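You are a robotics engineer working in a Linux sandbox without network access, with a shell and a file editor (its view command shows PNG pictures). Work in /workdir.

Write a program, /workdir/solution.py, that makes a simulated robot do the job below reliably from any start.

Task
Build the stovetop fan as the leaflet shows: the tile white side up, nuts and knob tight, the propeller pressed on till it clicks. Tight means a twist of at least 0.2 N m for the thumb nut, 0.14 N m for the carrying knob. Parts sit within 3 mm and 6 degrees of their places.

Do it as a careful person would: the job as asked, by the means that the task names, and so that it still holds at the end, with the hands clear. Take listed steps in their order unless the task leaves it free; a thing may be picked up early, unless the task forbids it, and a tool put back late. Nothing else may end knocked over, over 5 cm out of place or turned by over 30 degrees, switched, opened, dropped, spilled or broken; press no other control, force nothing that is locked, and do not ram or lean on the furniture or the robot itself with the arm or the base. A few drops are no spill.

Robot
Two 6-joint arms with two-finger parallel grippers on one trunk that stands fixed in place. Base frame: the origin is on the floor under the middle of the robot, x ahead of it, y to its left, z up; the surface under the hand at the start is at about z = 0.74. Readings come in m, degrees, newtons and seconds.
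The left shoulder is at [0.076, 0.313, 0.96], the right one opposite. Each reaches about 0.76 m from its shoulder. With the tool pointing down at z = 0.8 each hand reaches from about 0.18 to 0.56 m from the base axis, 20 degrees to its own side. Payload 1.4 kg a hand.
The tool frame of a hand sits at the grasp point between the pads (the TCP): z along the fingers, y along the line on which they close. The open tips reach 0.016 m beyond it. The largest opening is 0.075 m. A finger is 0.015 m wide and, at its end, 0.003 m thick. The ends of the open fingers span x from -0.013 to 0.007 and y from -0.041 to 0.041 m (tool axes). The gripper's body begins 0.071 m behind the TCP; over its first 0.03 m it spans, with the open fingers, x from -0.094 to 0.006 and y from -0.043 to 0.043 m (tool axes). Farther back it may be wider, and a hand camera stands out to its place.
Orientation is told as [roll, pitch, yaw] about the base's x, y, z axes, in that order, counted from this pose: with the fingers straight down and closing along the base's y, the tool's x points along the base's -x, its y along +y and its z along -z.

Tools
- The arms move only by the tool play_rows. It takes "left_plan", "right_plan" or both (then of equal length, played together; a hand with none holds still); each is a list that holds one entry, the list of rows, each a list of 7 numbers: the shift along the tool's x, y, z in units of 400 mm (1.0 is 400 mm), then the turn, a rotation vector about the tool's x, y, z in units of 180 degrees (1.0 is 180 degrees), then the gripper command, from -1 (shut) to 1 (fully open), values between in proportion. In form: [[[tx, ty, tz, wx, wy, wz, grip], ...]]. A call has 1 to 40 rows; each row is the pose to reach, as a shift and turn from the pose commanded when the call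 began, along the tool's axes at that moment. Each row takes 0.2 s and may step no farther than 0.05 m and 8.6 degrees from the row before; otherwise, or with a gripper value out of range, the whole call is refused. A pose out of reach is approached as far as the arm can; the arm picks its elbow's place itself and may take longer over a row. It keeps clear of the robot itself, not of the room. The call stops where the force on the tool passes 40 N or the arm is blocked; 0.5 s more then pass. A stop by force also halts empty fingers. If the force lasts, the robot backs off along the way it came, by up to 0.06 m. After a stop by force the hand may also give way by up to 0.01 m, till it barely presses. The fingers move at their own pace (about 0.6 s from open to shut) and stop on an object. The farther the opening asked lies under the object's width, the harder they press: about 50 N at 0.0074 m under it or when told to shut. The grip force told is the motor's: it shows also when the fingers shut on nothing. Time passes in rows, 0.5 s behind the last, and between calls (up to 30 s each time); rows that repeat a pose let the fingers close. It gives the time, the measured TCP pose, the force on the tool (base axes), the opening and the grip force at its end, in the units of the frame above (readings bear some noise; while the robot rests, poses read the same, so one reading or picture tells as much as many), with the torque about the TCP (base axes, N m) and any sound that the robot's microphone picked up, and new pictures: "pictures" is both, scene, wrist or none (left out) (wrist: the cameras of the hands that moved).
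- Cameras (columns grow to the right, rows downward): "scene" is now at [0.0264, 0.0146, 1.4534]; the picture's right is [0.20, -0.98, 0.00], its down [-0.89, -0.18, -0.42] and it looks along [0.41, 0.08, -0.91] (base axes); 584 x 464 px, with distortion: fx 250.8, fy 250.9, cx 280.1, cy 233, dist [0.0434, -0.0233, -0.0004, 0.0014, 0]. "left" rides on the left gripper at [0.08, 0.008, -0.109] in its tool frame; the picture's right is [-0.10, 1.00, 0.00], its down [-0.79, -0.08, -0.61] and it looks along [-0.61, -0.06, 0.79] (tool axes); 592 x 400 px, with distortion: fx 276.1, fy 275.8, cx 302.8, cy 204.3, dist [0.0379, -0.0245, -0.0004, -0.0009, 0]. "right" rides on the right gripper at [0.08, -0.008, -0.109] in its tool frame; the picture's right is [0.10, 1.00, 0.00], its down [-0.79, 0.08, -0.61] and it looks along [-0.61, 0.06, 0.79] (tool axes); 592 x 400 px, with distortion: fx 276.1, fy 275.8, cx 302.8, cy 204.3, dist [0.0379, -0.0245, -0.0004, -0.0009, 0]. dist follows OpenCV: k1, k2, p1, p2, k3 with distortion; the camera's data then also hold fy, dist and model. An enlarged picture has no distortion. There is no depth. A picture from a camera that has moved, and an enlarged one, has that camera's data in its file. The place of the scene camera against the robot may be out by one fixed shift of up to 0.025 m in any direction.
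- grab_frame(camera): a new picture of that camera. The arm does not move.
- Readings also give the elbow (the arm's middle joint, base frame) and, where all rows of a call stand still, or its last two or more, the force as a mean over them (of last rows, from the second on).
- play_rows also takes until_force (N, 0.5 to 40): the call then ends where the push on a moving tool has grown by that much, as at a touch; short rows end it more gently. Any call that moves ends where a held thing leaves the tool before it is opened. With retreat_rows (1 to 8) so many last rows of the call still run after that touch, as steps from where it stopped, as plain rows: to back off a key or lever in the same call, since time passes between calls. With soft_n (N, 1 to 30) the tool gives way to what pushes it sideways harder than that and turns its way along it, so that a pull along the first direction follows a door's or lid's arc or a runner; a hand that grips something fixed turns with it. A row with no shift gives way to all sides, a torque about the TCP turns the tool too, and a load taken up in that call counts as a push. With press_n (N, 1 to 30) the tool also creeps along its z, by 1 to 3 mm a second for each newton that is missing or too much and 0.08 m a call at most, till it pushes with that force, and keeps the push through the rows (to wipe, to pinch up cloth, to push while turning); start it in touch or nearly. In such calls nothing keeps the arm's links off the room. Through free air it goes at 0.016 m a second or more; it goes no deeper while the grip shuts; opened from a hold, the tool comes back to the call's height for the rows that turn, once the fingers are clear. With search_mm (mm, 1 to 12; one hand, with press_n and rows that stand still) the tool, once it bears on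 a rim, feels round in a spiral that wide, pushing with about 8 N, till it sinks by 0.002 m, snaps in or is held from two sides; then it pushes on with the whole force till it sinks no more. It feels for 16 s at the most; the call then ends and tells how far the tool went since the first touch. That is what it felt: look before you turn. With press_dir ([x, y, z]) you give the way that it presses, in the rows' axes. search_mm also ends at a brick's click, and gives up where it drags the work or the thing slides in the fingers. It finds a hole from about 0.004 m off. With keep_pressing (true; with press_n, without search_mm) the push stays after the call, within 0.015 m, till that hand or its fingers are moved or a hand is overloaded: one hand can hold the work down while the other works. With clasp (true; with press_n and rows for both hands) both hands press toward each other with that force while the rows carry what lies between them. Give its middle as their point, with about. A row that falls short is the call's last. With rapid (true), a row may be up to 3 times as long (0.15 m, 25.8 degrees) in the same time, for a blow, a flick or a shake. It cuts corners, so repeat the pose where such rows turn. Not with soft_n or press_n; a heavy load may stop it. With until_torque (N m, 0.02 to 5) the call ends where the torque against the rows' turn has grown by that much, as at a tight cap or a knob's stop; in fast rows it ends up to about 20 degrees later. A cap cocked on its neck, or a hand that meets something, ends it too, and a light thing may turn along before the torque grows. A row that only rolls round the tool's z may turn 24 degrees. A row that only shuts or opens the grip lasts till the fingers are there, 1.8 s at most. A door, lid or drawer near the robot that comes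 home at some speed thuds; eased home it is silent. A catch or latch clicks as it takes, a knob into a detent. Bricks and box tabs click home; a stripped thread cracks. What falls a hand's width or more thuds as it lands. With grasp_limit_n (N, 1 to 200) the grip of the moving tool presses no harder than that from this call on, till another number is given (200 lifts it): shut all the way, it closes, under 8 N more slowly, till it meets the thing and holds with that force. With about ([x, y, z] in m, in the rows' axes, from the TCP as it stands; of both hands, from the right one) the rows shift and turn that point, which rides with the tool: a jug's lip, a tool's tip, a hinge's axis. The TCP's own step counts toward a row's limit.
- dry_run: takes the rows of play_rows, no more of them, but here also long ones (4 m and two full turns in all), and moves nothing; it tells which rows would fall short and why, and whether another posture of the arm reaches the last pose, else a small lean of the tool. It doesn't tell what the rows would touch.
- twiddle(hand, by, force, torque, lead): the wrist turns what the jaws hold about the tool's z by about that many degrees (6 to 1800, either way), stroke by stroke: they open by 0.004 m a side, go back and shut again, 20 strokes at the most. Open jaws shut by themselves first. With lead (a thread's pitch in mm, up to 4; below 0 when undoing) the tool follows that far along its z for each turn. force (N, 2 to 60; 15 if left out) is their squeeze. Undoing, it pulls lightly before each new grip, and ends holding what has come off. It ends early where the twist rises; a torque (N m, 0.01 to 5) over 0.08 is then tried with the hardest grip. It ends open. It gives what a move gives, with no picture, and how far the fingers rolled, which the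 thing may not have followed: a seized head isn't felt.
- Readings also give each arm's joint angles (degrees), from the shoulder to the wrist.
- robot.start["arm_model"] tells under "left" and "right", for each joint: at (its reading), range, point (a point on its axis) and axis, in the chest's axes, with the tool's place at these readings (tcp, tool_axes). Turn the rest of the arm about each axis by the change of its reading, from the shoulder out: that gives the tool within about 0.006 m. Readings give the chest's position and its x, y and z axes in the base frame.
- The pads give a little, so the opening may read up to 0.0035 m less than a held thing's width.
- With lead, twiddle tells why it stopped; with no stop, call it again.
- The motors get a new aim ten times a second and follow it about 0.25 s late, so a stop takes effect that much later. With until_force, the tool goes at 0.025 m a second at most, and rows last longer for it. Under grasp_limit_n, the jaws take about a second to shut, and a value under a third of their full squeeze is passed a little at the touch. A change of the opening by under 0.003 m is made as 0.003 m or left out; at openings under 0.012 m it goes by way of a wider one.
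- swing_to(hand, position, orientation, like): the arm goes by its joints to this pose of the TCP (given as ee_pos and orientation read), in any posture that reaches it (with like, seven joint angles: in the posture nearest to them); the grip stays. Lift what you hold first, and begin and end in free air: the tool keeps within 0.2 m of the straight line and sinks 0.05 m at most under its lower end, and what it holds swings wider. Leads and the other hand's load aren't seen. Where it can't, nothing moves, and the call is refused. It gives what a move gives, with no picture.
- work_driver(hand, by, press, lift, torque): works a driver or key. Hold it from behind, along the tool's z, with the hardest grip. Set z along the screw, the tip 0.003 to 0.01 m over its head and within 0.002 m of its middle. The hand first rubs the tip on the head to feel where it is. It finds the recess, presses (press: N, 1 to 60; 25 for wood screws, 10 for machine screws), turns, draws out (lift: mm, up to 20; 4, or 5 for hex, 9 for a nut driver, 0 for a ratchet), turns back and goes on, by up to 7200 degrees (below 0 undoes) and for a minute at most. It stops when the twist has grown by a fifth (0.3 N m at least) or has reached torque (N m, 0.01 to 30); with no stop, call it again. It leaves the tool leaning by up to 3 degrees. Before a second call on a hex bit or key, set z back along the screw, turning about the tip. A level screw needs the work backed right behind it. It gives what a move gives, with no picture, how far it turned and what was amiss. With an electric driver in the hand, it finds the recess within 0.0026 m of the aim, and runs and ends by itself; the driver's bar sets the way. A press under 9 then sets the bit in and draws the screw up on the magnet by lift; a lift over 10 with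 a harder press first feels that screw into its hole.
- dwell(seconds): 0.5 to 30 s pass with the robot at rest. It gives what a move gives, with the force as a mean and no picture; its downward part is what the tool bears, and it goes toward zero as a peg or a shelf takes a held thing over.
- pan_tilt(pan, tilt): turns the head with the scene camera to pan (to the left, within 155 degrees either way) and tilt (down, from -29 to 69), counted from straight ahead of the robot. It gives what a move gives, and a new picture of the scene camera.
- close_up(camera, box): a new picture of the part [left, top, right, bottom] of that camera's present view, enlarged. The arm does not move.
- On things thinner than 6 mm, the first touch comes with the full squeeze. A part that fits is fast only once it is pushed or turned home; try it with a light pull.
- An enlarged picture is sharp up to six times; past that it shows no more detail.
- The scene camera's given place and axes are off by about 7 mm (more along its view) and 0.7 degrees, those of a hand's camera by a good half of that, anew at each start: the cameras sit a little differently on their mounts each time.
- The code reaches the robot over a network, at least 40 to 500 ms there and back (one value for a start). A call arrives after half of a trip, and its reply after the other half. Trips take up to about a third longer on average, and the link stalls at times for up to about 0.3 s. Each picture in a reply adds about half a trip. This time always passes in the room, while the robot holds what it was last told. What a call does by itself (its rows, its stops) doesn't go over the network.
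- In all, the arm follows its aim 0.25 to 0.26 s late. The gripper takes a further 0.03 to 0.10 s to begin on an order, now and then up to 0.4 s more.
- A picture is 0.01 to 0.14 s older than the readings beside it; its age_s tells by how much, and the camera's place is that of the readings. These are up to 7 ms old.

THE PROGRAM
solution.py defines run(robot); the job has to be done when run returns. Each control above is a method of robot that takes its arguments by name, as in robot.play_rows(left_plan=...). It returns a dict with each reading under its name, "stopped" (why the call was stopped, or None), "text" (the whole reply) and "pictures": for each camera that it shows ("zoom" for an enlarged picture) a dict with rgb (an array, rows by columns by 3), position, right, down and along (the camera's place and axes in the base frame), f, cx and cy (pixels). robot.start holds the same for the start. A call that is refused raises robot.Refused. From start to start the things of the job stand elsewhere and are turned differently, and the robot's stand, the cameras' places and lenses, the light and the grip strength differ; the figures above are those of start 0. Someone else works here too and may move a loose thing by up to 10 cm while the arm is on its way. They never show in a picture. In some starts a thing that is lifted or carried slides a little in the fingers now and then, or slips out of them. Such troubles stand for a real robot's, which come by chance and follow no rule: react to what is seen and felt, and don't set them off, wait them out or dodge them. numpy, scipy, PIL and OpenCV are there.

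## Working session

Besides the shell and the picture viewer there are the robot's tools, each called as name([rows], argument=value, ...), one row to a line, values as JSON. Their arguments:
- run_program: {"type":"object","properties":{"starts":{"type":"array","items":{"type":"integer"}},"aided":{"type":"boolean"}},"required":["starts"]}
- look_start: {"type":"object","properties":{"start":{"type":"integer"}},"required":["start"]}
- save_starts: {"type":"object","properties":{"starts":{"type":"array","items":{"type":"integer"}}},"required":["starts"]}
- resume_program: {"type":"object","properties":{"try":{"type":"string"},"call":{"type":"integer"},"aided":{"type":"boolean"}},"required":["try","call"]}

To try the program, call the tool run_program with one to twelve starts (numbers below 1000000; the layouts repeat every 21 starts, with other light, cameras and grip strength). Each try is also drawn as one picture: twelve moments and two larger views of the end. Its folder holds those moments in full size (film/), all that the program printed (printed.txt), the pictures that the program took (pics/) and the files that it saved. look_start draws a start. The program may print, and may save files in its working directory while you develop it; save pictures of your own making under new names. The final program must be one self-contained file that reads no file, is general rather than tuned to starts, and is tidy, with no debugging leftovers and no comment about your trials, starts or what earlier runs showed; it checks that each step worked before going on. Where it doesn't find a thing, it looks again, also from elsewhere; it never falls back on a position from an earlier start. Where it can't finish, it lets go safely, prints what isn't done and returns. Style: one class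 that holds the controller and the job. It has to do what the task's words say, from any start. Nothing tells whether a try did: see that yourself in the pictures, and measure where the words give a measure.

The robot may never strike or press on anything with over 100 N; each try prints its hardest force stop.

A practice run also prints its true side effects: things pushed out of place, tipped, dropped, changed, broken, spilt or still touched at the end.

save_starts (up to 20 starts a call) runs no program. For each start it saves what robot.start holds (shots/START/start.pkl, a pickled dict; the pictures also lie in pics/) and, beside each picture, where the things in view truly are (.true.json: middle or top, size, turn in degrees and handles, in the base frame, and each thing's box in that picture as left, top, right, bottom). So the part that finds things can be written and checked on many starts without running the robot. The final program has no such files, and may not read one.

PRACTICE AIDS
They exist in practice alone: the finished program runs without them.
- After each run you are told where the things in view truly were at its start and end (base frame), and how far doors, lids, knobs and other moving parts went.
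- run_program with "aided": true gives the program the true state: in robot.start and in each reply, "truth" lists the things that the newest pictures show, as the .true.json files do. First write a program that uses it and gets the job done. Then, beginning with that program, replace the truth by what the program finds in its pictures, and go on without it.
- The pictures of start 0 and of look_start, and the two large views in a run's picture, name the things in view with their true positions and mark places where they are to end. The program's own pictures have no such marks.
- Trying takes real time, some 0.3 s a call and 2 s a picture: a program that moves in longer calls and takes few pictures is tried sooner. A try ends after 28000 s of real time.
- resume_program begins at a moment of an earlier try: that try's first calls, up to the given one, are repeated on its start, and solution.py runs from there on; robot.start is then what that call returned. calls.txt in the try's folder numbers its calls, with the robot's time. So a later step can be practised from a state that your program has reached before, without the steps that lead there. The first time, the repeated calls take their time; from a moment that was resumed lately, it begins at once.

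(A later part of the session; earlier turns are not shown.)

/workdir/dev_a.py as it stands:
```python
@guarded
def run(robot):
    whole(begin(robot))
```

run_program(starts=[1,8,9,12], aided=true)

```text
start 1: the program ran to its end; ended at 801 s after 535 calls; force stops 0; side effects: none; picture: runs/067_start1/film.png
truly, at the start (base frame, m): fan foot middle [0.314, -0.025, 0.791], turned -60.0 degrees; round thermometer middle [0.57, -0.135, 0.747], turned -151.0 degrees; thermo tile middle [0.479, 0.093, 0.745], turned -38.0 degrees; finned block middle [0.587, 0.217, 0.79], turned -105.0 degrees; fan motor middle [0.453, -0.207, 0.755], turned -101.0 degrees; insulating spacer middle [0.545, 0.029, 0.745], turned 3.0 degrees; insulating spacer middle [0.477, 0.157, 0.745], turned 69.0 degrees; thumb nut middle [0.508, -0.279, 0.747], turned -176.0 degrees; thumb nut middle [0.381, -0.318, 0.747], turned 40.0 degrees; carrying knob middle [0.672, -0.027, 0.754], turned -23.0 degrees; propeller middle [0.539, -0.455, 0.755], turned 47.0 degrees
truly, at the end (base frame, m): fan foot middle [0.35, 0.014, 0.791], turned -45.0 degrees; round thermometer middle [0.322, -0.014, 0.755], turned -118.0 degrees; thermo tile middle [0.362, 0.027, 0.819], turned -45.0 degrees; finned block middle [0.36, 0.026, 0.874], turned -45.0 degrees; fan motor middle [0.453, -0.207, 0.755], turned -101.0 degrees; insulating spacer middle [0.321, 0.069, 0.819], turned -16.0 degrees; insulating spacer middle [0.406, -0.015, 0.819], turned 125.0 degrees; thumb nut middle [0.508, -0.279, 0.747], turned -176.0 degrees; thumb nut middle [0.381, -0.318, 0.747], turned 40.0 degrees; carrying knob middle [0.672, -0.027, 0.754], turned -23.0 degrees; propeller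 middle [0.539, -0.455, 0.755], turned 47.0 degrees
setback: the left arm was stopped: stopped in row 7 (left hand): the held thing left the tool; the commanded pose is now the measured one
setback: the block has gone
setback: the left arm finds no free way
setback: the left arm finds no free way
setback: the left arm finds no free way
setback: the left arm finds no free way
FAILED the finned block
setback: the left arm finds no free way
setback: the left arm finds no free way
setback: the left arm finds no free way
setback: the left arm finds no free way

start 8: the program ran to its end; ended at 2490 s after 1565 calls; force stops 0; side effects: none; picture: runs/067_start8/film.png
truly, at the start (base frame, m): fan foot middle [0.461, 0.035, 0.791], turned -168.0 degrees; round thermometer middle [0.45, 0.301, 0.747], turned 53.0 degrees; thermo tile middle [0.619, -0.054, 0.745], turned -114.0 degrees; finned block middle [0.741, 0.372, 0.79], turned -10.0 degrees; fan motor middle [0.458, -0.14, 0.755], turned -108.0 degrees; insulating spacer middle [0.474, 0.208, 0.745], turned -70.0 degrees; insulating spacer middle [0.596, 0.293, 0.745], turned 28.0 degrees; thumb nut middle [0.548, -0.119, 0.747], turned 11.0 degrees; thumb nut middle [0.323, -0.047, 0.747], turned -25.0 degrees; carrying knob middle [0.545, 0.391, 0.754], turned 33.0 degrees; propeller middle [0.578, -0.266, 0.755], turned 1.0 degrees
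truly, at the end (base frame, m): fan foot middle [0.332, 0.008, 0.791], turned -58.0 degrees; round thermometer middle [0.298, -0.013, 0.755], turned 46.0 degrees; thermo tile middle [0.348, 0.017, 0.819], turned 122.0 degrees; finned block middle [0.345, 0.015, 0.874], turned -58.0 degrees; fan motor middle [0.458, -0.14, 0.755], turned -108.0 degrees; insulating spacer middle [0.379, -0.033, 0.819], turned 145.0 degrees; insulating spacer middle [0.316, 0.068, 0.819], turned -28.0 degrees; thumb nut middle [0.379, -0.033, 0.838], turned -147.0 degrees; thumb nut middle [0.316, 0.069, 0.838], turned 33.0 degrees; carrying knob middle [0.348, 0.017, 0.93], turned -35.0 degrees; propeller middle [0.578, -0.266, 0.755], turned 1.0 degrees
setback: the thermometer is not where it was
setback: the left arm finds no free way
setback: the left arm finds no free way
setback: the right arm finds no free way
setback: the knob does not sit in its place
setback: the knob does not sit in its place
setback: the knob does not sit in its place
setback: the knob does not sit in its place
setback: the knob does not sit in its place
setback: the knob does not sit in its place
FAILED the knob

start 9: the program ran to its end; ended at 1019 s after 679 calls; force stops 0; side effects: none; picture: runs/067_start9/film.png
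truly, at the start (base frame, m): fan foot middle [0.523, -0.111, 0.791], turned 174.0 degrees; round thermometer middle [0.268, 0.156, 0.747], turned 48.0 degrees; thermo tile middle [0.448, 0.078, 0.745], turned 49.0 degrees; finned block middle [0.499, 0.37, 0.79], turned -145.0 degrees; fan motor middle [0.41, -0.233, 0.755], turned -77.0 degrees; insulating spacer middle [0.409, -0.013, 0.745], turned 26.0 degrees; insulating spacer middle [0.445, 0.162, 0.745], turned -119.0 degrees; thumb nut middle [0.604, -0.277, 0.747], turned 68.0 degrees; thumb nut middle [0.454, -0.399, 0.747], turned 133.0 degrees; carrying knob middle [0.607, 0.121, 0.754], turned 156.0 degrees; propeller middle [0.571, -0.43, 0.755], turned -89.0 degrees
truly, at the end (base frame, m): fan foot middle [0.331, -0.003, 0.791], turned -45.0 degrees; round thermometer middle [0.303, -0.03, 0.755], turned 38.0 degrees; thermo tile middle [0.344, 0.005, 0.821], turned 44.0 degrees; finned block middle [0.499, 0.37, 0.79], turned -145.0 degrees; fan motor middle [0.41, -0.233, 0.755], turned -77.0 degrees; insulating spacer middle [0.501, 0.025, 0.745], turned -67.0 degrees; insulating spacer middle [0.445, 0.162, 0.745], turned -119.0 degrees; thumb nut middle [0.604, -0.277, 0.747], turned 68.0 degrees; thumb nut middle [0.454, -0.399, 0.747], turned 133.0 degrees; carrying knob middle [0.607, 0.121, 0.754], turned 156.0 degrees; propeller middle [0.571, -0.43, 0.755], turned -89.0 degrees
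setback: the tile does not sit in its place
setback: the tile does not sit in its place
setback: the tile does not sit in its place
setback: the tile does not sit in its place
setback: the tile does not sit in its place
setback: the tile does not sit in its place
FAILED the tile

start 12: the program ran to its end; ended at 633 s after 486 calls; force stops 0; side effects: none; picture: runs/067_start12/film.png
truly, at the start (base frame, m): fan foot middle [0.562, 0.116, 0.791], turned 84.0 degrees; round thermometer middle [0.568, -0.069, 0.747], turned 101.0 degrees; thermo tile middle [0.444, 0.334, 0.745], turned 161.0 degrees; finned block middle [0.534, 0.302, 0.79], turned -79.0 degrees; fan motor middle [0.466, -0.032, 0.755], turned -64.0 degrees; insulating spacer middle [0.642, 0.436, 0.745], turned -53.0 degrees; insulating spacer middle [0.417, 0.046, 0.745], turned 29.0 degrees; thumb nut middle [0.39, -0.29, 0.747], turned 2.0 degrees; thumb nut middle [0.66, -0.119, 0.747], turned -58.0 degrees; carrying knob middle [0.573, 0.423, 0.754], turned -103.0 degrees; propeller middle [0.524, -0.253, 0.755], turned 163.0 degrees
truly, at the end (base frame, m): fan foot middle [0.332, 0.006, 0.791], turned -45.0 degrees; round thermometer middle [0.304, -0.021, 0.755], turned 142.0 degrees; thermo tile middle [0.345, 0.018, 0.819], turned 45.0 degrees; finned block middle [0.342, 0.017, 0.874], turned -45.0 degrees; fan motor middle [0.43, -0.071, 0.755], turned -2.0 degrees; insulating spacer middle [0.302, 0.062, 0.819], turned -111.0 degrees; insulating spacer middle [0.387, -0.024, 0.819], turned 94.0 degrees; thumb nut middle [0.39, -0.29, 0.747], turned 2.0 degrees; thumb nut middle [0.66, -0.119, 0.747], turned -58.0 degrees; carrying knob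 middle [0.573, 0.423, 0.754], turned -103.0 degrees; propeller middle [0.524, -0.253, 0.755], turned 163.0 degrees
setback: the left arm finds no free way
setback: the left arm finds no free way
setback: the left arm finds no free way
setback: the left arm finds no free way
setback: the left arm finds no free way
setback: the left arm finds no free way
FAILED the finned block
```

```bash
cd /workdir; pkill -f "sleep 240"; cat tmp/top.txt | head -40; for s in 1 8 9 12; do echo "== $s"; ls -l --time-style=+%T runs/067_start$s/s*.pkl | awk '{printf "%s %s; ",$6,substr($7,length($7)-5)}'; echo; grep "STEP\|setback\|PICK\|MEASURE\|FAILED\|front" runs/067_start$s/log.txt | cut -c1-170; done
```

```text
23:12:12
  PID %CPU   RSS     ELAPSED CMD
    1  0.3 14196    09:33:20 /process_api --firecracker-init --addr 0.0.0.0:2024 --max-ws-buffer-size 32768 --block-loca
 9104  0.2     0       55:35 [kdamond.0]
 8883  0.0     0    01:58:25 [kworker/0:0-mm_percpu_wq]
   15  0.0     0    09:33:20 [rcu_preempt]
23:16:12
  PID %CPU   RSS     ELAPSED CMD
23:20:12
  PID %CPU   RSS     ELAPSED CMD
23:24:12
  PID %CPU   RSS     ELAPSED CMD
23:28:12
  PID %CPU   RSS     ELAPSED CMD
23:32:12
  PID %CPU   RSS     ELAPSED CMD
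== 1
23:15:01 s0.pkl; 23:16:05 s1.pkl; 23:17:25 s2.pkl; 23:18:49 s3.pkl; 23:20:12 s4.pkl; 23:21:32 s5.pkl; 
[0 0s] STEP 0 finding the parts cpu 0
[69 111s] front right [array([ 0.04,  0.34,  0.18,  1.84, -1.46,  2.39]), array([-1.23,  0.11,  0.85,  2.55, -0.67, -7.38])] []
[69 111s] STEP 1 the foot cpu 31
[69 111s] PICK foot ('left', 0, 0) [318.3  -23.44]
[100 199s] STEP 2 the thermometer cpu 39
[100 199s] PICK thermometer ('right', 30, 35) [ 554.98 -143.81]
[154 266s] MEASURE thermometer [ 0.3  -0.1   0.61  0.1  -0.77  1.45]
[155 266s] STEP 3 the tile cpu 44
[155 266s] PICK tile ('left', 270, 0) [467.89  84.03]
[210 341s] MEASURE tile [-0.56 -0.11 -1.05 -1.37 -0.06 -0.16]
[211 341s] STEP 4 the first spacer cpu 50
[211 341s] PICK spacer ('left', 345, 0) [467.39 147.5 ]
[267 412s] MEASURE spacer [ 0.45 -0.72  0.3  -0.58 -0.22  0.05]
[268 412s] STEP 5 the second spacer cpu 55
[268 412s] PICK spacer ('left', 330, 20) [533.88  19.78]
[314 476s] MEASURE spacer [ 0.62 -0.41 -0.02 -1.05 -0.59 -0.53]
[315 476s] STEP 6 the finned block cpu 60
[317 483s] PICK block ('left', 90, 20) [580.76 209.06]
[327 500s] setback: the left arm was stopped: stopped in row 7 (left hand): the held thing left the tool; the commanded pose is now the measured one
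[352 535s] PICK block ('left', 90, 10) [566.71 212.06]
[357 547s] setback: the block has gone
[363 557s] setback: the left arm finds no free way
[369 566s] setback: the left arm finds no free way
[394 602s] PICK block ('left', 90, 10) [566.3  211.99]
[474 703s] setback: the left arm finds no free way
[480 714s] setback: the left arm finds no free way
[481 714s] FAILED the finned block
[487 724s] setback: the left arm finds no free way
[493 736s] setback: the left arm finds no free way
[499 746s] setback: the left arm finds no free way
[505 756s] setback: the left arm finds no free way
== 8
23:14:41 s0.pkl; 23:16:21 s1.pkl; 23:19:30 s2.pkl; 23:21:32 s3.pkl; 23:22:34 s4.pkl; 23:23:36 s5.pkl; 23:28:22 s6.pkl; 23:38:48 s7.pkl; 23:52:10 s8.pkl; 
[0 0s] STEP 0 finding the parts cpu 1
[75 85s] front right [array([-1.19, -0.45,  1.06, -1.57, -1.61, -1.12]), array([-0.09, -0.59,  0.53, -2.7 , -2.35, -3.53])] []
[75 85s] STEP 1 the foot cpu 26
[75 85s] PICK nut ('right', 90, 0) [328.33 -42.93]
[94 124s] PICK foot ('right', 180, 20) [471.42  20.42]
[128 199s] STEP 2 the thermometer cpu 35
[128 199s] PICK thermometer ('left', 0, 0) [456.21 304.25]
[149 227s] PICK thermometer ('right', 60, 40) [422.22 239.47]
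[154 242s] setback: the thermometer is not where it was
[182 261s] PICK thermometer ('left', 345, 0) [509.83 271.64]
[207 302s] PICK thermometer ('right', 45, 40) [421.38 239.62]
[270 375s] MEASURE thermometer [ 0.13  0.29  0.66  0.54 -0.27  1.59]
[271 375s] STEP 3 the tile cpu 57
[271 375s] PICK tile ('left', 270, 50) [625.21 -51.97]
[291 416s] PICK tile ('right', 90, 10) [503.59 -40.2 ]
[363 488s] MEASURE tile [ 0.24  0.33 -0.51  0.48 -0.04 -0.18]
[364 488s] STEP 4 the first spacer cpu 65
[364 488s] PICK spacer ('left', 0, 0) [480.1  210.14]
[404 542s] MEASURE spacer [-0.12 -0.66  0.4   0.82 -0.27  3.26]
[405 542s] STEP 5 the second spacer cpu 69
[405 542s] PICK spacer ('left', 0, 20) [601.21 295.11]
[450 592s] MEASURE spacer [ 0.79 -0.33  0.08 -0.64 -1.    1.7 ]
[451 592s] STEP 6 the finned block cpu 75
[457 609s] PICK block ('left', 0, 55) [744.39 385.34]
[478 641s] PICK block ('left', 0, 20) [545.1  483.44]
[497 665s] PICK block ('left', 0, 20) [545.47 480.27]
[516 686s] PICK block ('left', 0, 10) [541.04 481.07]
[527 700s] setback: the left arm finds no free way
[533 710s] setback: the left arm finds no free way
[567 750s] PICK block ('left', 0, 10) [536.58 479.96]
[637 819s] MEASURE block [ 0.61  0.37  0.01  0.29 -0.02 -0.01]
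[638 819s] STEP 7 the first thumb nut cpu 98
[638 819s] PICK nut ('right', 10, 0) [ 380.66 -119.61]
[788 1201s] MEASURE nut [-0.68 -0.26  0.68  1.84 -0.04 -0.07]
[789 1201s] STEP 8 the second thumb nut cpu 111
[789 1201s] PICK nut ('right', 120, 0) [ 553.87 -116.69]
[816 1239s] setback: the right arm finds no free way
[844 1278s] PICK nut ('right', 290, 0) [ 538.33 -123.67]
[1116 1729s] MEASURE nut [-0.77  1.08  0.18  2.18  0.79  3.7 ]
[1117 1729s] STEP 9 the knob cpu 134
[1117 1729s] PICK knob ('left', 0, 10) [552.28 394.81]
[1300 2099s] MEASURE knob [ 1.1   0.11  0.93  1.08 -4.2  -5.95]
[1300 2099s] setback: the knob does not sit in its place
[1324 2132s] MEASURE knob [ 0.    0.43 -1.82  1.58 -0.61 -0.43]
[1356 2176s] MEASURE knob [ 1.04  0.12  0.88  0.89 -4.1  -2.08]
[1356 2176s] setback: the knob does not sit in its place
[1380 2209s] MEASURE knob [-0.08  0.35 -1.83  1.56 -0.34  0.01]
[1405 2250s] MEASURE knob [ 1.09  0.17  0.99  1.62 -4.25 -2.85]
[1405 2250s] setback: the knob does not sit in its place
[1429 2282s] MEASURE knob [-0.05  0.38 -1.85  1.48 -0.45 -0.09]
[1457 2325s] MEASURE knob [ 1.1   0.16  0.95  1.51 -4.36 -3.2 ]
[1457 2325s] setback: the knob does not sit in its place
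[1481 2358s] MEASURE knob [-0.04  0.5  -1.86  1.72 -0.31 -0.03]
[1506 2399s] MEASURE knob [ 1.17  0.16  0.93  1.56 -4.49 -3.32]
[1506 2399s] setback: the knob does not sit in its place
[1530 2432s] MEASURE knob [ 0.01  0.55 -1.86  1.76 -0.42  0.06]
[1555 2472s] MEASURE knob [ 1.19  0.25  0.95  1.37 -4.58 -0.15]
[1555 2472s] setback: the knob does not sit in its place
[1556 2472s] FAILED the knob
== 9
23:14:45 s0.pkl; 23:16:48 s1.pkl; 23:18:22 s2.pkl; 
[0 0s] STEP 0 finding the parts cpu 1
[67 98s] front right [array([-0.92,  0.32, -0.29,  1.92,  1.69, -3.73]), array([ 1.35, -0.58,  0.6 , -2.07,  0.22,  3.42])] []
[67 98s] STEP 1 the foot cpu 25
[67 98s] PICK spacer ('left', 345, 0) [412.11  -2.69]
[88 153s] PICK foot ('right', 180, 10) [ 524.79 -117.98]
[121 247s] STEP 2 the thermometer cpu 34
[121 247s] PICK thermometer ('right', 75, 35) [270.05 165.98]
[179 328s] MEASURE thermometer [-0.3   0.27  0.53  0.82 -0.   -0.13]
[180 328s] STEP 3 the tile cpu 41
[180 328s] PICK tile ('left', 270, 0) [448.94  88.9 ]
[230 398s] MEASURE tile [-3.09 -1.62  2.36 -0.07 -0.14 -0.22]
[230 398s] setback: the tile does not sit in its place
[260 442s] MEASURE tile [ 2.05 -3.27  1.83  1.24 -0.06  0.02]
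[260 442s] PICK tile ('left', 0, 0) [344.87  14.91]
[315 515s] MEASURE tile [ 2.52 -3.94  1.75  0.12 -1.43 -0.46]
[315 515s] setback: the tile does not sit in its place
[345 559s] MEASURE tile [ 2.45 -4.22  2.19 -0.    0.05 -0.44]
[345 559s] PICK tile ('left', 0, 0) [344.5   13.93]
[398 630s] MEASURE tile [ 2.76 -3.28  2.44  0.16 -0.02 -0.51]
[398 630s] setback: the tile does not sit in its place
[428 674s] MEASURE tile [ 3.4  -3.44  2.04  0.12 -0.07 -0.54]
[428 674s] PICK tile ('left', 0, 0) [345.14  13.96]
[491 755s] MEASURE tile [ 2.86 -2.88  2.32  0.15 -0.1  -0.67]
[491 755s] setback: the tile does not sit in its place
[521 799s] MEASURE tile [ 3.48 -2.97  1.71  1.42 -0.1  -0.25]
[521 799s] PICK tile ('left', 0, 0) [345.53  14.06]
[577 874s] MEASURE tile [ 1.93 -2.94  1.61  0.   -1.81 -0.23]
[577 874s] setback: the tile does not sit in its place
[607 918s] MEASURE tile [ 1.91 -3.13  1.81  1.32 -0.04  0.1 ]
[607 918s] PICK tile ('left', 0, 0) [344.03  15.09]
[669 999s] MEASURE tile [ 3.17 -4.14  1.29 -0.1  -3.08 -0.43]
[669 999s] setback: the tile does not sit in its place
[670 999s] FAILED the tile
== 12
23:15:01 s0.pkl; 23:16:41 s1.pkl; 23:17:41 s2.pkl; 23:18:48 s3.pkl; 23:20:10 s4.pkl; 23:22:15 s5.pkl; 
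[0 0s] STEP 0 finding the parts cpu 1
[73 94s] front right [array([ 0.09, -0.05, -0.17, -0.69,  0.52,  0.38]), array([-0.39,  0.11,  0.11, -0.87, -0.67, -0.79])] []
[73 94s] STEP 1 the foot cpu 36
[73 94s] PICK spacer ('left', 300, 0) [419.78  47.19]
[96 141s] PICK foot ('left', 0, 0) [547.33 119.1 ]
[130 217s] STEP 2 the thermometer cpu 46
[130 217s] PICK thermometer ('right', 15, 35) [570.04 -68.17]
[174 266s] MEASURE thermometer [-0.17  0.01  0.99  0.04 -0.24 -0.3 ]
[175 266s] STEP 3 the tile cpu 50
[175 266s] PICK tile ('left', 90, 0) [446.11 334.14]
[223 323s] MEASURE tile [ 0.37  0.88 -0.97  1.33  0.04 -0.28]
[224 323s] STEP 4 the first spacer cpu 54
[224 323s] PICK spacer ('left', 345, 0) [421.77 120.62]
[284 386s] MEASURE spacer [-0.19  0.13  0.29 -0.67  0.31  3.45]
[285 386s] STEP 5 the second spacer cpu 60
[285 386s] PICK spacer ('left', 15, 30) [645.66 438.13]
[319 430s] PICK spacer ('left', 15, 10) [543.02 479.29]
[374 489s] MEASURE spacer [-0.23 -0.25  0.06 -0.41 -1.23 -1.24]
[375 489s] STEP 6 the finned block cpu 68
[377 496s] PICK block ('left', 90, 10) [541.17 304.13]
[446 564s] setback: the left arm finds no free way
[452 573s] setback: the left arm finds no free way
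[458 583s] setback: the left arm finds no free way
[464 593s] setback: the left arm finds no free way
[470 602s] setback: the left arm finds no free way
[476 611s] setback: the left arm finds no free way
[477 611s] FAILED the finned block
```

```bash
cd /workdir; awk '/^\[(42[0-9]|43[0-9]|44[0-9]) /' runs/067_start12/log.txt | grep -v "  fit" | cut -c1-200 | tail -22; echo; awk '/^\[(19[0-9]|2[012][0-9]|230) /' runs/067_start9/log.txt | grep -v "  fit" | cut -c1-200
```

```text
[420 544s]     mv l block d [ 0.   0.   0.   0.   0.1 -0.3] err [-0.03  0.04 -0.02 -0.02 -0.11  0.06] mm [ 0.1 -0.2 -0.1] F [ 0.   0.6 -2.5] sag [-0.1  0.7  0.7 -0.1  0.1  0.1]
[423 544s] WATCH block [ 1.43 -0.23  3.51] tilt [0.6 0.8] yaw -0.0 q 0.83 fan [348.7  17.2 739.1] [ 0.4 -0.3]
[424 547s]     mv l block d [0.  1.9 0.  0.  0.  0. ] err [-0.07 -0.22  0.1  -0.24 -0.2  -0.03] mm [ 0.5 -0.5  1. ] F [-1.5  1.  -3.2] sag [-0.1  0.7  0.7 -0.1  0.1  0.1]
[427 547s] WATCH block [-0.25 -0.85 -8.01] tilt [2.  1.5] yaw -0.0 q 0.82 fan [348.   18.3 739.2] [0.3 0.1]
[430 547s] WATCH block [-0.24 -0.99 11.15] tilt [2.  1.4] yaw 0.0 q 0.82 fan [348.1  18.2 739.1] [ 0.3 -0. ]
[431 552s]     mv l block d [ 0.7 -2.4  6.6 -6.2  1.3  0.7] err [-0.04 -0.02 -0.78  0.58 -0.34 -0.13] mm [ 0.5 -1.4  3.7] F [ 0.7 -0.8  0.3] sag [-0.1  0.7  0.7 -0.1  0.1  0.1]
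[434 552s] WATCH block [ 0.44 -2.54  2.23] tilt [0.2 0.7] yaw 0.3 q 0.81 fan [350.6  18.1 738.3] [0.7 0.3]
[435 555s]     mv l block d [ 0.1 -0.2  1.3 -1.3  0.7 -0.2] err [-0.04 -0.74 -0.05  0.32 -0.57 -0.03] mm [-1.3 -0.7  5.2] F [-0.1  0.3 -0.6] sag [-0.1  0.7  0.7 -0.1  0.1  0.1]
[438 555s] WATCH block [ 0.32 -1.44  2.16] tilt [-0.6  0.9] yaw -0.1 q 0.82 fan [350.5  18.1 739.2] [0.6 0.7]
[439 557s]     mv l block d [ 0.4  0.8 -0.3  0.1  1.   0.5] err [ 0.1  -0.37 -0.33  0.5  -0.22 -0.09] mm [-1.1 -0.8  4. ] F [-0.8  1.4 -1.5] sag [-0.1  0.7  0.7 -0.1  0.1  0.1]
[442 557s] WATCH block [ 0.38 -1.59  1.72] tilt [-0.2  0.1] yaw -0.2 q 0.83 fan [349.8  17.6 739.4] [0.6 0.5]
[443 560s]     mv l block d [-0.2  0.4  0.3 -0.4  0.1  0.1] err [-0.02 -0.4  -0.22  0.39 -0.18 -0.06] mm [-0.5 -0.1  3.7] F [-0.1  1.3 -0.1] sag [-0.1  0.7  0.7 -0.1  0.1  0.1]
[446 564s]     mv l  d [ 0.5 -0.7 -8.1  8.8  0.   0.5] err [-0.26  0.25 -0.09 -0.19 -0.01 -0.16] mm [ 2.   0.5 -1.3] F [-1.4  1.4 -0.7] sag [ 0.1 -0.   0.4 -0.1 -0.   0.1]
[446 564s] setback: the left arm finds no free way

[193 357s]     mv l tile d [-0.  -4.4 -3.5  7.9 -0.  -0. ] err [-0.1   1.26 -0.66 -0.12  0.07 -0.01] mm [ 1.   0.6 -7.1] F [ 1.1 -1.1 -1. ] sag [ 0.2  0.6 -0.1 -0.   0.1  0.1]
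[195 362s]     mv l tile d [ 14.9 -13.4  10.7   2.8  -0.4  11.2] err [-0.26 -0.06  0.21  0.01 -0.03 -0.16] mm [ 0.6  2.  -0.3] F [0. 0. 0.] sag [ 0.2  0.6  0.  -0.   0.1  0.1]
[197 362s] WATCH tile [-0.12  2.89 24.5 ] tilt [-0.5  0.3] yaw 91.7 q 0.86 fan [343.6  17.9 740.9] [-0.6 -0.5]
[198 365s]     mv l tile d [ 1.7 -1.8  5.5 -6.4  3.5  0. ] err [-0.23  0.48  0.12 -0.03 -0.25  0.03] mm [-0.4  1.7 -3.7] F [ 0.5 -1.3 -0.9] sag [ 0.1  0.7  0.1 -0.  -0.   0.1]
[200 365s] WATCH tile [-2.45  1.09  4.21] tilt [0.8 0.5] yaw 90.4 q 0.87 fan [344.4  17.4 741.2] [-0.5 -0.3]
[201 368s]     mv l tile d [ 0.   0.   0.  -0.9 -0.3  0. ] err [-0.12  0.05 -0.08 -0.03  0.15 -0.06] mm [ 1.3  0.6 -0.1] F [ 0.7 -0.1 -0.4] sag [ 0.1  0.7  0.  -0.   0.   0.1]
[203 368s] WATCH tile [1.46 0.8  3.65] tilt [-0.2  0.5] yaw 90.4 q 0.86 fan [344.6  17.7 741. ] [-0.5 -0.4]
[204 371s]     mv l tile d [0.  1.5 0.  0.  0.  0. ] err [-0.07 -0.46 -0.02  0.07  0.05  0.01] mm [ 1.  -0.2  3.2] F [-1.6  2.  -1.8] sag [ 0.1  0.7  0.  -0.   0.   0.1]
[206 371s] WATCH tile [-1.04  0.54 -2.45] tilt [0.7 0.5] yaw 90.4 q 0.86 fan [344.6  18.3 740.8] [-0.6 -0.4]
[208 371s] WATCH tile [1.69 3.09 1.96] tilt [-2.5 -2.7] yaw 90.5 q 0.86 fan [344.7  18.4 740.8] [-0.6 -0.4]
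[209 376s]     mv l tile d [ 1.2 -1.9  3.3 -2.   0.6  0.7] err [-0.22 -0.14  0.1  -0.9   0.34 -0.11] mm [ 4.3 -0.9  0.2] F [ 0.4 -0.3 -1. ] sag [ 0.1  0.7  0.  -0.   0.   0.1]
[211 376s] WATCH tile [-0.99  0.41  1.81] tilt [-4.1 -3.5] yaw 90.4 q 0.84 fan [343.7  17.  740.8] [-0.8 -0.4]
[213 376s] WATCH tile [-0.98  0.41  1.81] tilt [-4.2 -3.6] yaw 90.4 q 0.84 fan [343.7  17.  740.8] [-0.8 -0.4]
[214 380s]     mv l tile d [ 0.6  0.2 -0.1  0.9 -0.4  0.3] err [-0.41 -0.18 -0.31 -0.41  0.41 -0.27] mm [5.8 0.1 2.1] F [ 1.2  0.4 -1.9] sag [ 0.1  0.7  0.  -0.   0.   0.1]
[216 380s] WATCH tile [-0.95 -0.6   3.28] tilt [-3.9 -3.4] yaw 90.0 q 0.86 fan [343.7  16.7 740.8] [-0.7 -0.4]
[218 380s] WATCH tile [-1.   -0.58  3.13] tilt [-4.1 -3.5] yaw 90.1 q 0.87 fan [343.7  16.7 740.9] [-0.8 -0.4]
[219 384s]     mv l tile d [ 0.6 -0.   0.6  0.4 -0.4  0.7] err [-0.55 -0.14 -0.36 -0.49  0.38 -0.52] mm [6.9 0.3 2.1] F [ 1.   1.  -2.2] sag [ 0.1  0.7  0.  -0.   0.   0.1]
[221 384s] WATCH tile [-0.99 -0.46  3.09] tilt [-4.2 -3.6] yaw 90.3 q 0.86 fan [343.1  16.7 741. ] [-0.8 -0.4]
[222 388s]     mv l tile d [-1.3  4.6 -6.4  6.  -3.7 -1.4] err [-0.01 -0.41 -0.07 -0.35  0.23  0.07] mm [ 2.4 -1.5  2.7] F [ 0.  -0.8 -0.5] sag [ 0.1  0.7  0.  -0.   0.   0.1]
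[225 393s]     mv l  d [-0.  -2.2 -5.6  7.7  0.  -0. ] err [ 0.02  0.23  0.13 -0.56  0.11  0.02] mm [ 1.1 -0.9 -2.4] F [ 2.  -0.8 -0.4] sag [ 0.2  0.2  0.2 -0.2  0.1  0.1]
[228 398s]     mv l  d [ -2.2 -52.2  71.7 -49.7  -0.9  -1.3] err [-0.01 -0.46 -0.21  0.26  0.37  0.16] mm [1.4 0.  2.8] F [-0.3 -0.8  0.4] sag [ 0.2  0.   0.1 -0.   0.3  0.2]
[230 398s] MEASURE tile [-3.09 -1.62  2.36 -0.07 -0.14 -0.22]
[230 398s] setback: the tile does not sit in its place
```

View /workdir/runs/067_start12/film.png

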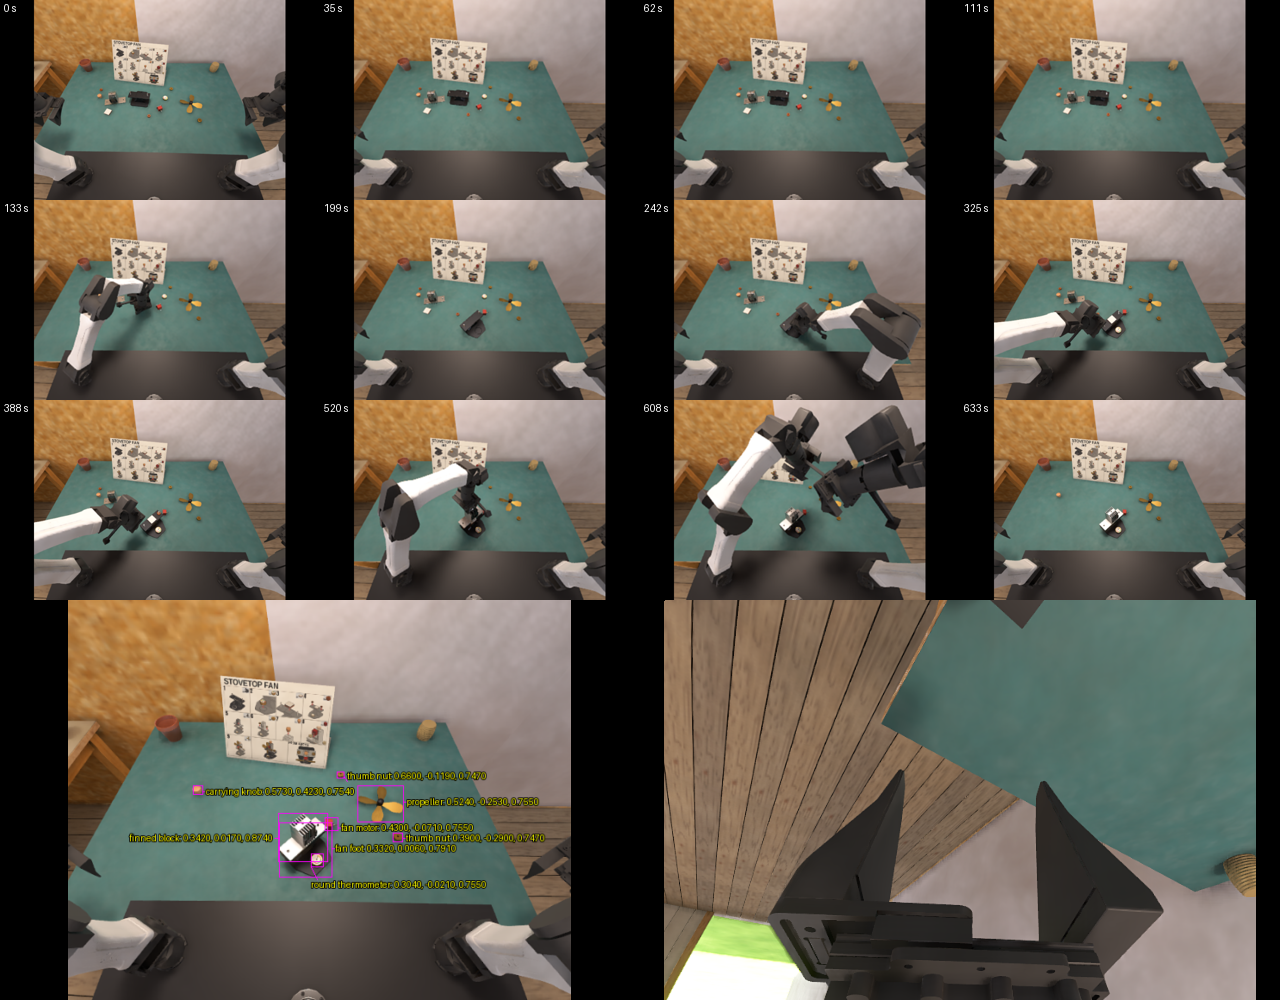

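```bash
cd /workdir; grep "TIGHTEN\|RUN_DOWN\|GAUGE\|TRUE" runs/067_start8/log.txt | cut -c1-250 | sed -n 5,52p; echo; awk '/^\[(80[0-9]|81[0-9]) /' runs/067_start8/log.txt | cut -c1-200 | tail -8; echo;  awk '/^\[(32[0-9]|35[0-9]) /' runs/067_start1/log.txt | cut -c1-200
```

```text
[405 542s] TRUE the first spacer [0.331, 0.007, 0.791] -45.0 therm -0,-58,15 y104 t0 | tile 1,1,79 y-180 t0 | space 59,-0,79 y-157 t0
[451 592s] TRUE the second spacer [0.331, 0.007, 0.791] -45.0 therm -0,-58,15 y104 t0 | tile 1,1,79 y-180 t0 | space 60,1,79 y-157 t0 | space -58,-0,79 y30 t0
[638 819s] TRUE the finned block [0.331, 0.007, 0.791] -45.0 therm -0,-58,15 y104 t0 | tile 1,1,79 y-180 t0 | block 1,-3,134 y0 t0 | space 60,1,79 y-157 t0 | space -59,-1,79 y30 t0
[695 884s] GAUGE nut 6.17 expected 6.00 fan [353.76  21.54] -44.5
[710 971s] RUN_DOWN right 15 (10,) None T [0.06 0.07 0.03 0.06 0.08 0.08 0.03 0.08 0.06 0.03] fan [354.41  20.71] -44.5 hand [ 4.33  1.71 -0.64 -0.57]
[713 973s] GAUGE nut 4.81 expected 4.22 fan [353.09  21.01] -44.2
[728 1059s] RUN_DOWN right 15 (10,) None T [0.08 0.08 0.08 0.05 0.05 0.04 0.06 0.05 0.04 0.05] fan [353.29  20.77] -44.3 hand [ 4.54  1.92  1.11 -0.45]
[731 1061s] GAUGE nut 2.94 expected 2.86 fan [351.96  19.04] -43.9
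[745 1139s] RUN_DOWN right 15 (9,) None T [0.07 0.09 0.08 0.03 0.06 0.06 0.06 0.05 0.07] fan [352.47  19.82] -43.9 hand [ 3.45  2.14  0.53 -0.34]
[748 1141s] GAUGE nut 1.56 expected 1.19 fan [350.84  20.62] -43.0
[755 1162s] RUN_DOWN right 15 (2,) None T [0.08 0.09] fan [350.69  19.66] -43.1 hand [ 1.98  0.24  0.23 -0.44]
[758 1164s] GAUGE nut 0.74 expected 1.17 fan [351.06  19.62] -42.7
[781 1188s] TIGHTEN right 15 (0.43,) 0.4460226872918518 T [0.09 0.15 0.22 0.28 0.37 0.36 0.38 0.37 0.42 0.43 0.43 0.46] fan [350.9   19.73] -42.6 hand [ -0.35  -0.24  -0.1  -29.17]
[789 1201s] TRUE the first thumb nut [0.328, 0.005, 0.791] -44.0 therm -1,-58,15 y103 t0 | tile 0,-0,79 y-180 t0 | block 1,-4,134 y0 t0 | space 60,-1,79 y-157 t0 | space -59,-0,79 y29 t0 | nut -60,0,98 y91 t0
[884 1322s] GAUGE nut 9.93 expected 6.00 fan [342.79  23.68] -44.3
[902 1419s] RUN_DOWN right 12 (13,) None T [0.05 0.05 0.06 0.07 0.05 0.04 0.09 0.06 0.07 0.07 0.1  0.06 0.08] fan [348.46  19.6 ] -44.1 hand [-3.31 -1.91 -0.46 -0.26]
[905 1421s] GAUGE nut 3.28 expected 7.94 fan [347.52  19.18] -45.0
[923 1516s] RUN_DOWN right 12 (13,) None T [0.08 0.05 0.07 0.03 0.08 0.07 0.06 0.06 0.04 0.06 0.05 0.09 0.06] fan [349.2   17.93] -45.1 hand [-1.55 -1.74  0.   -0.2 ]
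[926 1518s] GAUGE nut 1.51 expected 1.30 fan [347.84  18.12] -45.8
[934 1543s] RUN_DOWN right 12 (3,) None T [0.09 0.07 0.06] fan [349.44  17.03] -45.9 hand [-1.41 -1.72  0.33 -0.56]
[937 1544s] GAUGE nut 0.56 expected 1.05 fan [348.02  17.42] -46.3
[952 1562s] TIGHTEN right 12 (0.43,) 0.09386072257951181 T [0.05 0.04 0.11 0.08 0.07 0.08 0.06] fan [347.65  17.09] -46.2 hand [-0.37 -0.17  0.61  6.94]
[968 1578s] TIGHTEN right 12 (0.43,) 0.06932264038390057 T [0.06 0.07 0.07 0.03 0.03 0.04 0.05] fan [346.96  17.97] -46.1 hand [-2.1   0.17  0.89  8.3 ]
[984 1594s] TIGHTEN right 12 (0.43,) 0.08087960834316883 T [0.03 0.06 0.05 0.   0.07 0.07 0.09] fan [347.99  17.13] -46.5 hand [0.14 0.1  0.06 8.08]
[1000 1610s] TIGHTEN right 12 (0.43,) 0.07355273320880681 T [0.01 0.06 0.08 0.07 0.05 0.06 0.03] fan [347.89  18.11] -46.1 hand [ 0.14 -0.45  1.23  7.82]
[1016 1626s] TIGHTEN right 12 (0.43,) 0.09496700942583775 T [0.05 0.04 0.07 0.06 0.04 0.11 0.08] fan [347.72  17.03] -46.6 hand [0.51 0.49 1.83 6.51]
[1032 1642s] TIGHTEN right 12 (0.43,) 0.08453892517681502 T [0.05 0.05 0.05 0.04 0.09 0.08 0.06] fan [347.51  18.13] -46.2 hand [-0.32 -0.28  0.64  6.68]
[1048 1658s] TIGHTEN right 12 (0.43,) 0.03850510672596937 T [ 0.02  0.04  0.02  0.02 -0.    0.05  0.03] fan [348.28  17.46] -46.2 hand [ 0.9  -0.25  0.71  7.47]
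[1064 1674s] TIGHTEN right 12 (0.43,) 0.06520804017615159 T [0.08 0.04 0.07 0.06 0.03 0.02 0.08] fan [347.28  17.84] -46.1 hand [-0.49 -0.25  0.12  7.95]
[1090 1696s] TIGHTEN right 12 (0.43,) 0.07978909755826094 T [0.07 0.06 0.06 0.08 0.08 0.06 0.08] fan [348.57  17.96] -46.4 hand [ 1.2  -0.83  2.16  9.05]
[1109 1714s] TIGHTEN right 12 (0.43,) 0.43600084562598695 T [0.07 0.1  0.05 0.15 0.23 0.27 0.38 0.39 0.43 0.44] fan [347.56  17.86] -46.5 hand [-0.04 -0.32  0.33 -1.44]
[1117 1729s] TRUE the second thumb nut [0.328, 0.002, 0.791] -47.0 therm -1,-57,15 y103 t0 | tile 0,1,79 y-180 t0 | block 1,-3,134 y0 t0 | space 59,-0,79 y-157 t0 | space -59,-0,79 y30 t0 | nut 59,-0,98 y-89 t0 | nut -60,1,98 y91 t0
[1152 1776s] GAUGE knob 6.53 expected 6.00 fan [349.63  12.01] -47.3
[1169 1859s] RUN_DOWN left 25 (6,) None T [0.07 0.03 0.07 0.01 0.05 0.04] fan [349.49  11.85] -47.3 hand [ 2.89  0.17  1.36 -0.22]
[1172 1861s] GAUGE knob 4.62 expected 4.53 fan [349.74  11.82] -47.4
[1189 1944s] RUN_DOWN left 25 (6,) None T [0.06 0.08 0.02 0.05 0.08 0.09] fan [350.07  11.96] -47.4 hand [ 2.2   1.66 -0.27 -0.38]
[1192 1946s] GAUGE knob 2.52 expected 2.62 fan [350.68  12.41] -47.4
[1205 2002s] RUN_DOWN left 25 (4,) None T [0.05 0.08 0.03 0.  ] fan [350.97  13.05] -47.2 hand [ 5.86  0.12  1.92 -0.33]
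[1208 2004s] GAUGE knob 1.13 expected 1.19 fan [351.57  14.29] -49.4
[1244 2042s] TIGHTEN left 25 (0.34,) 0.1138613610947677 T [ 0.1   0.1   0.13  0.09  0.08  0.11  0.04  0.12  0.05  0.06  0.08  0.04  0.03  0.02  0.08  0.05 -0.    0.04] fan [350.7   17.29] -49.3 hand [ 0.96  1.84 -0.76  3.9 ]
[1275 2073s] TIGHTEN left 25 (0.34,) 0.1579326501488617 T [0.13 0.09 0.08 0.11 0.08 0.06 0.08 0.07 0.08 0.11 0.06 0.13 0.07 0.09 0.09 0.08 0.1  0.15 0.17] fan [350.86  17.16] -49.4 hand [ 1.51  1.27  0.03 -0.8 ]
[1294 2092s] TIGHTEN left 25 (0.34,) 0.3626541612508649 T [0.28 0.3  0.31 0.33 0.27 0.29 0.42] fan [351.1   17.52] -49.4 hand [  -3.85   -3.24   -0.52 -102.83]
[1331 2148s] GAUGE knob 0.47 expected 6.00 fan [353.18  15.77] -49.3
[1350 2171s] TIGHTEN left 23 (0.34,) 0.6056872385240621 T [0.67] fan [350.87  17.17] -49.5 hand [  -1.34   -1.86    4.85 -102.42]
[1387 2226s] GAUGE knob 0.42 expected 6.00 fan [354.21  16.54] -53.9
[1399 2243s] TIGHTEN left 23 (0.34,) 0.6709690072559129 T [0.73] fan [352.34  18.35] -53.9 hand [  -3.76   -0.26    1.37 -103.83]
[1436 2299s] GAUGE knob 0.54 expected 6.00 fan [356.5   15.95] -57.9
[1451 2319s] TIGHTEN left 23 (0.34,) 0.5776991610034483 T [0.64] fan [353.82  16.86] -58.1 hand [  -1.44   -0.95    1.1  -103.58]

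[812 1234s]     mv r  d [ 0.   0.   1.2 -0.9  0.   0. ] err [ 0.02 -0.87  0.59 -0.14  0.02  0.01] mm [0.8 0.5 5.1] F [ 0.2 -0.3  0.6] sag [-0.1  0.1  0.4 -0.1 -0.1 -0.2]
[814 1235s]   fit nut q=0.70 at [ 564.42 -112.47  742.91] yaw 1.5 tilt 0.3 d [-0.12  0.18 -0.21 -0.32  0.32  0.04]
[814 1235s]   fit nut q=0.70 at [ 564.41 -112.49  742.91] yaw 1.5 tilt 0.3 d [-0.13  0.16 -0.2  -0.34  0.33  0.04]
[814 1235s]   fit nut q=0.70 at [ 564.5  -112.61  743.08] yaw 1.4 tilt 0.4 d [-0.05  0.03 -0.04 -0.55  0.22  0.02]
[815 1239s]     mv r nut d [  0.    3.  -17.5  14.5   0.    0. ] err [-0.04  0.39  6.3  -5.96 -0.04 -0.03] mm [  1.1   0.3 -30.9] F [-0.1  0.1 -1.1] sag [-0.1  0.1  0.4 -0.1 -0.1 -0.2]
[816 1239s]   fit nut q=0.73 at [ 564.24 -112.65  761.72] yaw 1.5 tilt 0.5 d [-0.01 -0.08  0.14 -0.01  0.13  0.02]
[816 1239s] setback: the right arm finds no free way
[819 1243s]     mv r nut d [ 0.  -0.6 -6.6  7.2 -0.   0. ] err [ 0.03 -1.39  9.71 -8.81 -0.03  0.  ] mm [  4.2   2.3 -30.2] F [ 1.3  0.3 -0.9] sag [-0.1  0.1  0.4 -0.1 -0.1 -0.2]

[320 490s]   fit block q=0.83 at [582.36 207.53 738.86] yaw -105.5 tilt 0.3 d [ 1.06  1.94 -0.57 -0.32 -0.01 -0.28]
[321 493s]     mv l  d [ 0.1  2.2 -0.4 -1.2 -0.2 -0. ] err [ 0.16 -0.37  0.09 -0.36  0.05  0.02] mm [ 1.4 -1.6  3.2] F [-0.5  0.5 -0.9] sag [ 0.  -0.   0.4 -0.4  0.   0.3]
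[322 493s]   fit block q=0.84 at [582.56 208.25 739.05] yaw -105.4 tilt 0.3 d [-0.75  0.01  0.19  0.04 -0.03  0.12]
[323 496s]     mv l  d [-0.2  4.   2.1 -5.5 -0.1  0.1] err [ 0.11  0.13 -0.49  0.42  0.09  0.1 ] mm [ 0.2 -0.9  1. ] F [ 0.1  0.4 -0.1] sag [ 0.  -0.   0.4 -0.4  0.   0.3]
[324 496s]   fit block q=0.83 at [581.96 208.88 739.08] yaw -105.4 tilt 0.3 d [-0.44 -0.75  0.03  0.06  0.01  0.05]
[326 498s]   fit block q=0.84 at [581.75 207.84 739.1 ] yaw -105.4 tilt 0.3 d [-0.15  0.27 -0.18  0.3   0.06  0.07]
[327 500s] play_rows {} -> stopped in row 7 (left hand): the held thing left the tool; the commanded pose is now the measured one
[327 500s] setback: the left arm was stopped: stopped in row 7 (left hand): the held thing left the tool; the commanded pose is now the measured one
[350 517s]   fit nut q=0.78 at [ 366.82 -325.08  740.82] yaw -4.2 tilt 0.2 d [-0.71  0.47  0.82  0.17 -0.1  -4.16]
[351 535s]     mv l  d [ 70.   39.3  -6.4 -52.5  -0.4  -0.1] err [ 0.6   0.85  0.27 -0.18 -0.58 -0.01] mm [-4.3 -5.6 -7.3] F [-0.1 -0.4 -1. ] sag [-0.1 -0.   0.2 -0.2 -0.2 -0.2]
[352 535s]   fit block q=0.81 at [566.71 212.06 739.57] yaw 73.7 tilt 0.4 d [ 2.91  1.18 -0.39 -0.34 -0.11  0.21]
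[352 535s]   fit block q=0.81 at [566.73 212.05 739.56] yaw 73.7 tilt 0.4 d [-0.   -0.02 -0.01 -0.02 -0.01  0.01]
[352 535s]   fit block q=0.84 at [566.56 211.96 739.64] yaw -106.0 tilt 0.4 d [ 0.14 -0.12  0.07 -0.07  0.2   0.34]
[352 535s] PICK block ('left', 90, 10) [566.71 212.06]
[354 544s]     mv l  d [ -0.3  37.4 -90.   71.3  -0.2  -5.8] err [ 0.04  1.03 -1.14  1.19 -0.1   0.14] mm [-2.9 -0.2 -4.1] F [-3.3  0.3 -1. ] sag [-0.1 -0.   0.2 -0.2 -0.2 -0.2]
[355 544s]   fit block q=0.82 at [574.43 210.17 740.69] yaw -106.3 tilt 0.2 d [-0.35  7.94  1.06 -0.38  0.18 -0.04]
[356 547s]     mv l  d [ 0.   6.3 -9.5  3.2  0.1 -0.2] err [0.05 3.15 3.   1.87 0.19 0.14] mm [-23.2   4.1 -39. ] F [ 0.3  0.  -1.7] sag [-0.1 -0.   0.2 -0.2 -0.2 -0.2]
[357 547s]   fit block q=0.15 at [562.8  209.37 742.64] yaw -105.9 tilt 0.5 d [  4.03 -10.94   1.97   0.05   0.28   0.45]
[357 547s] setback: the block has gone
```

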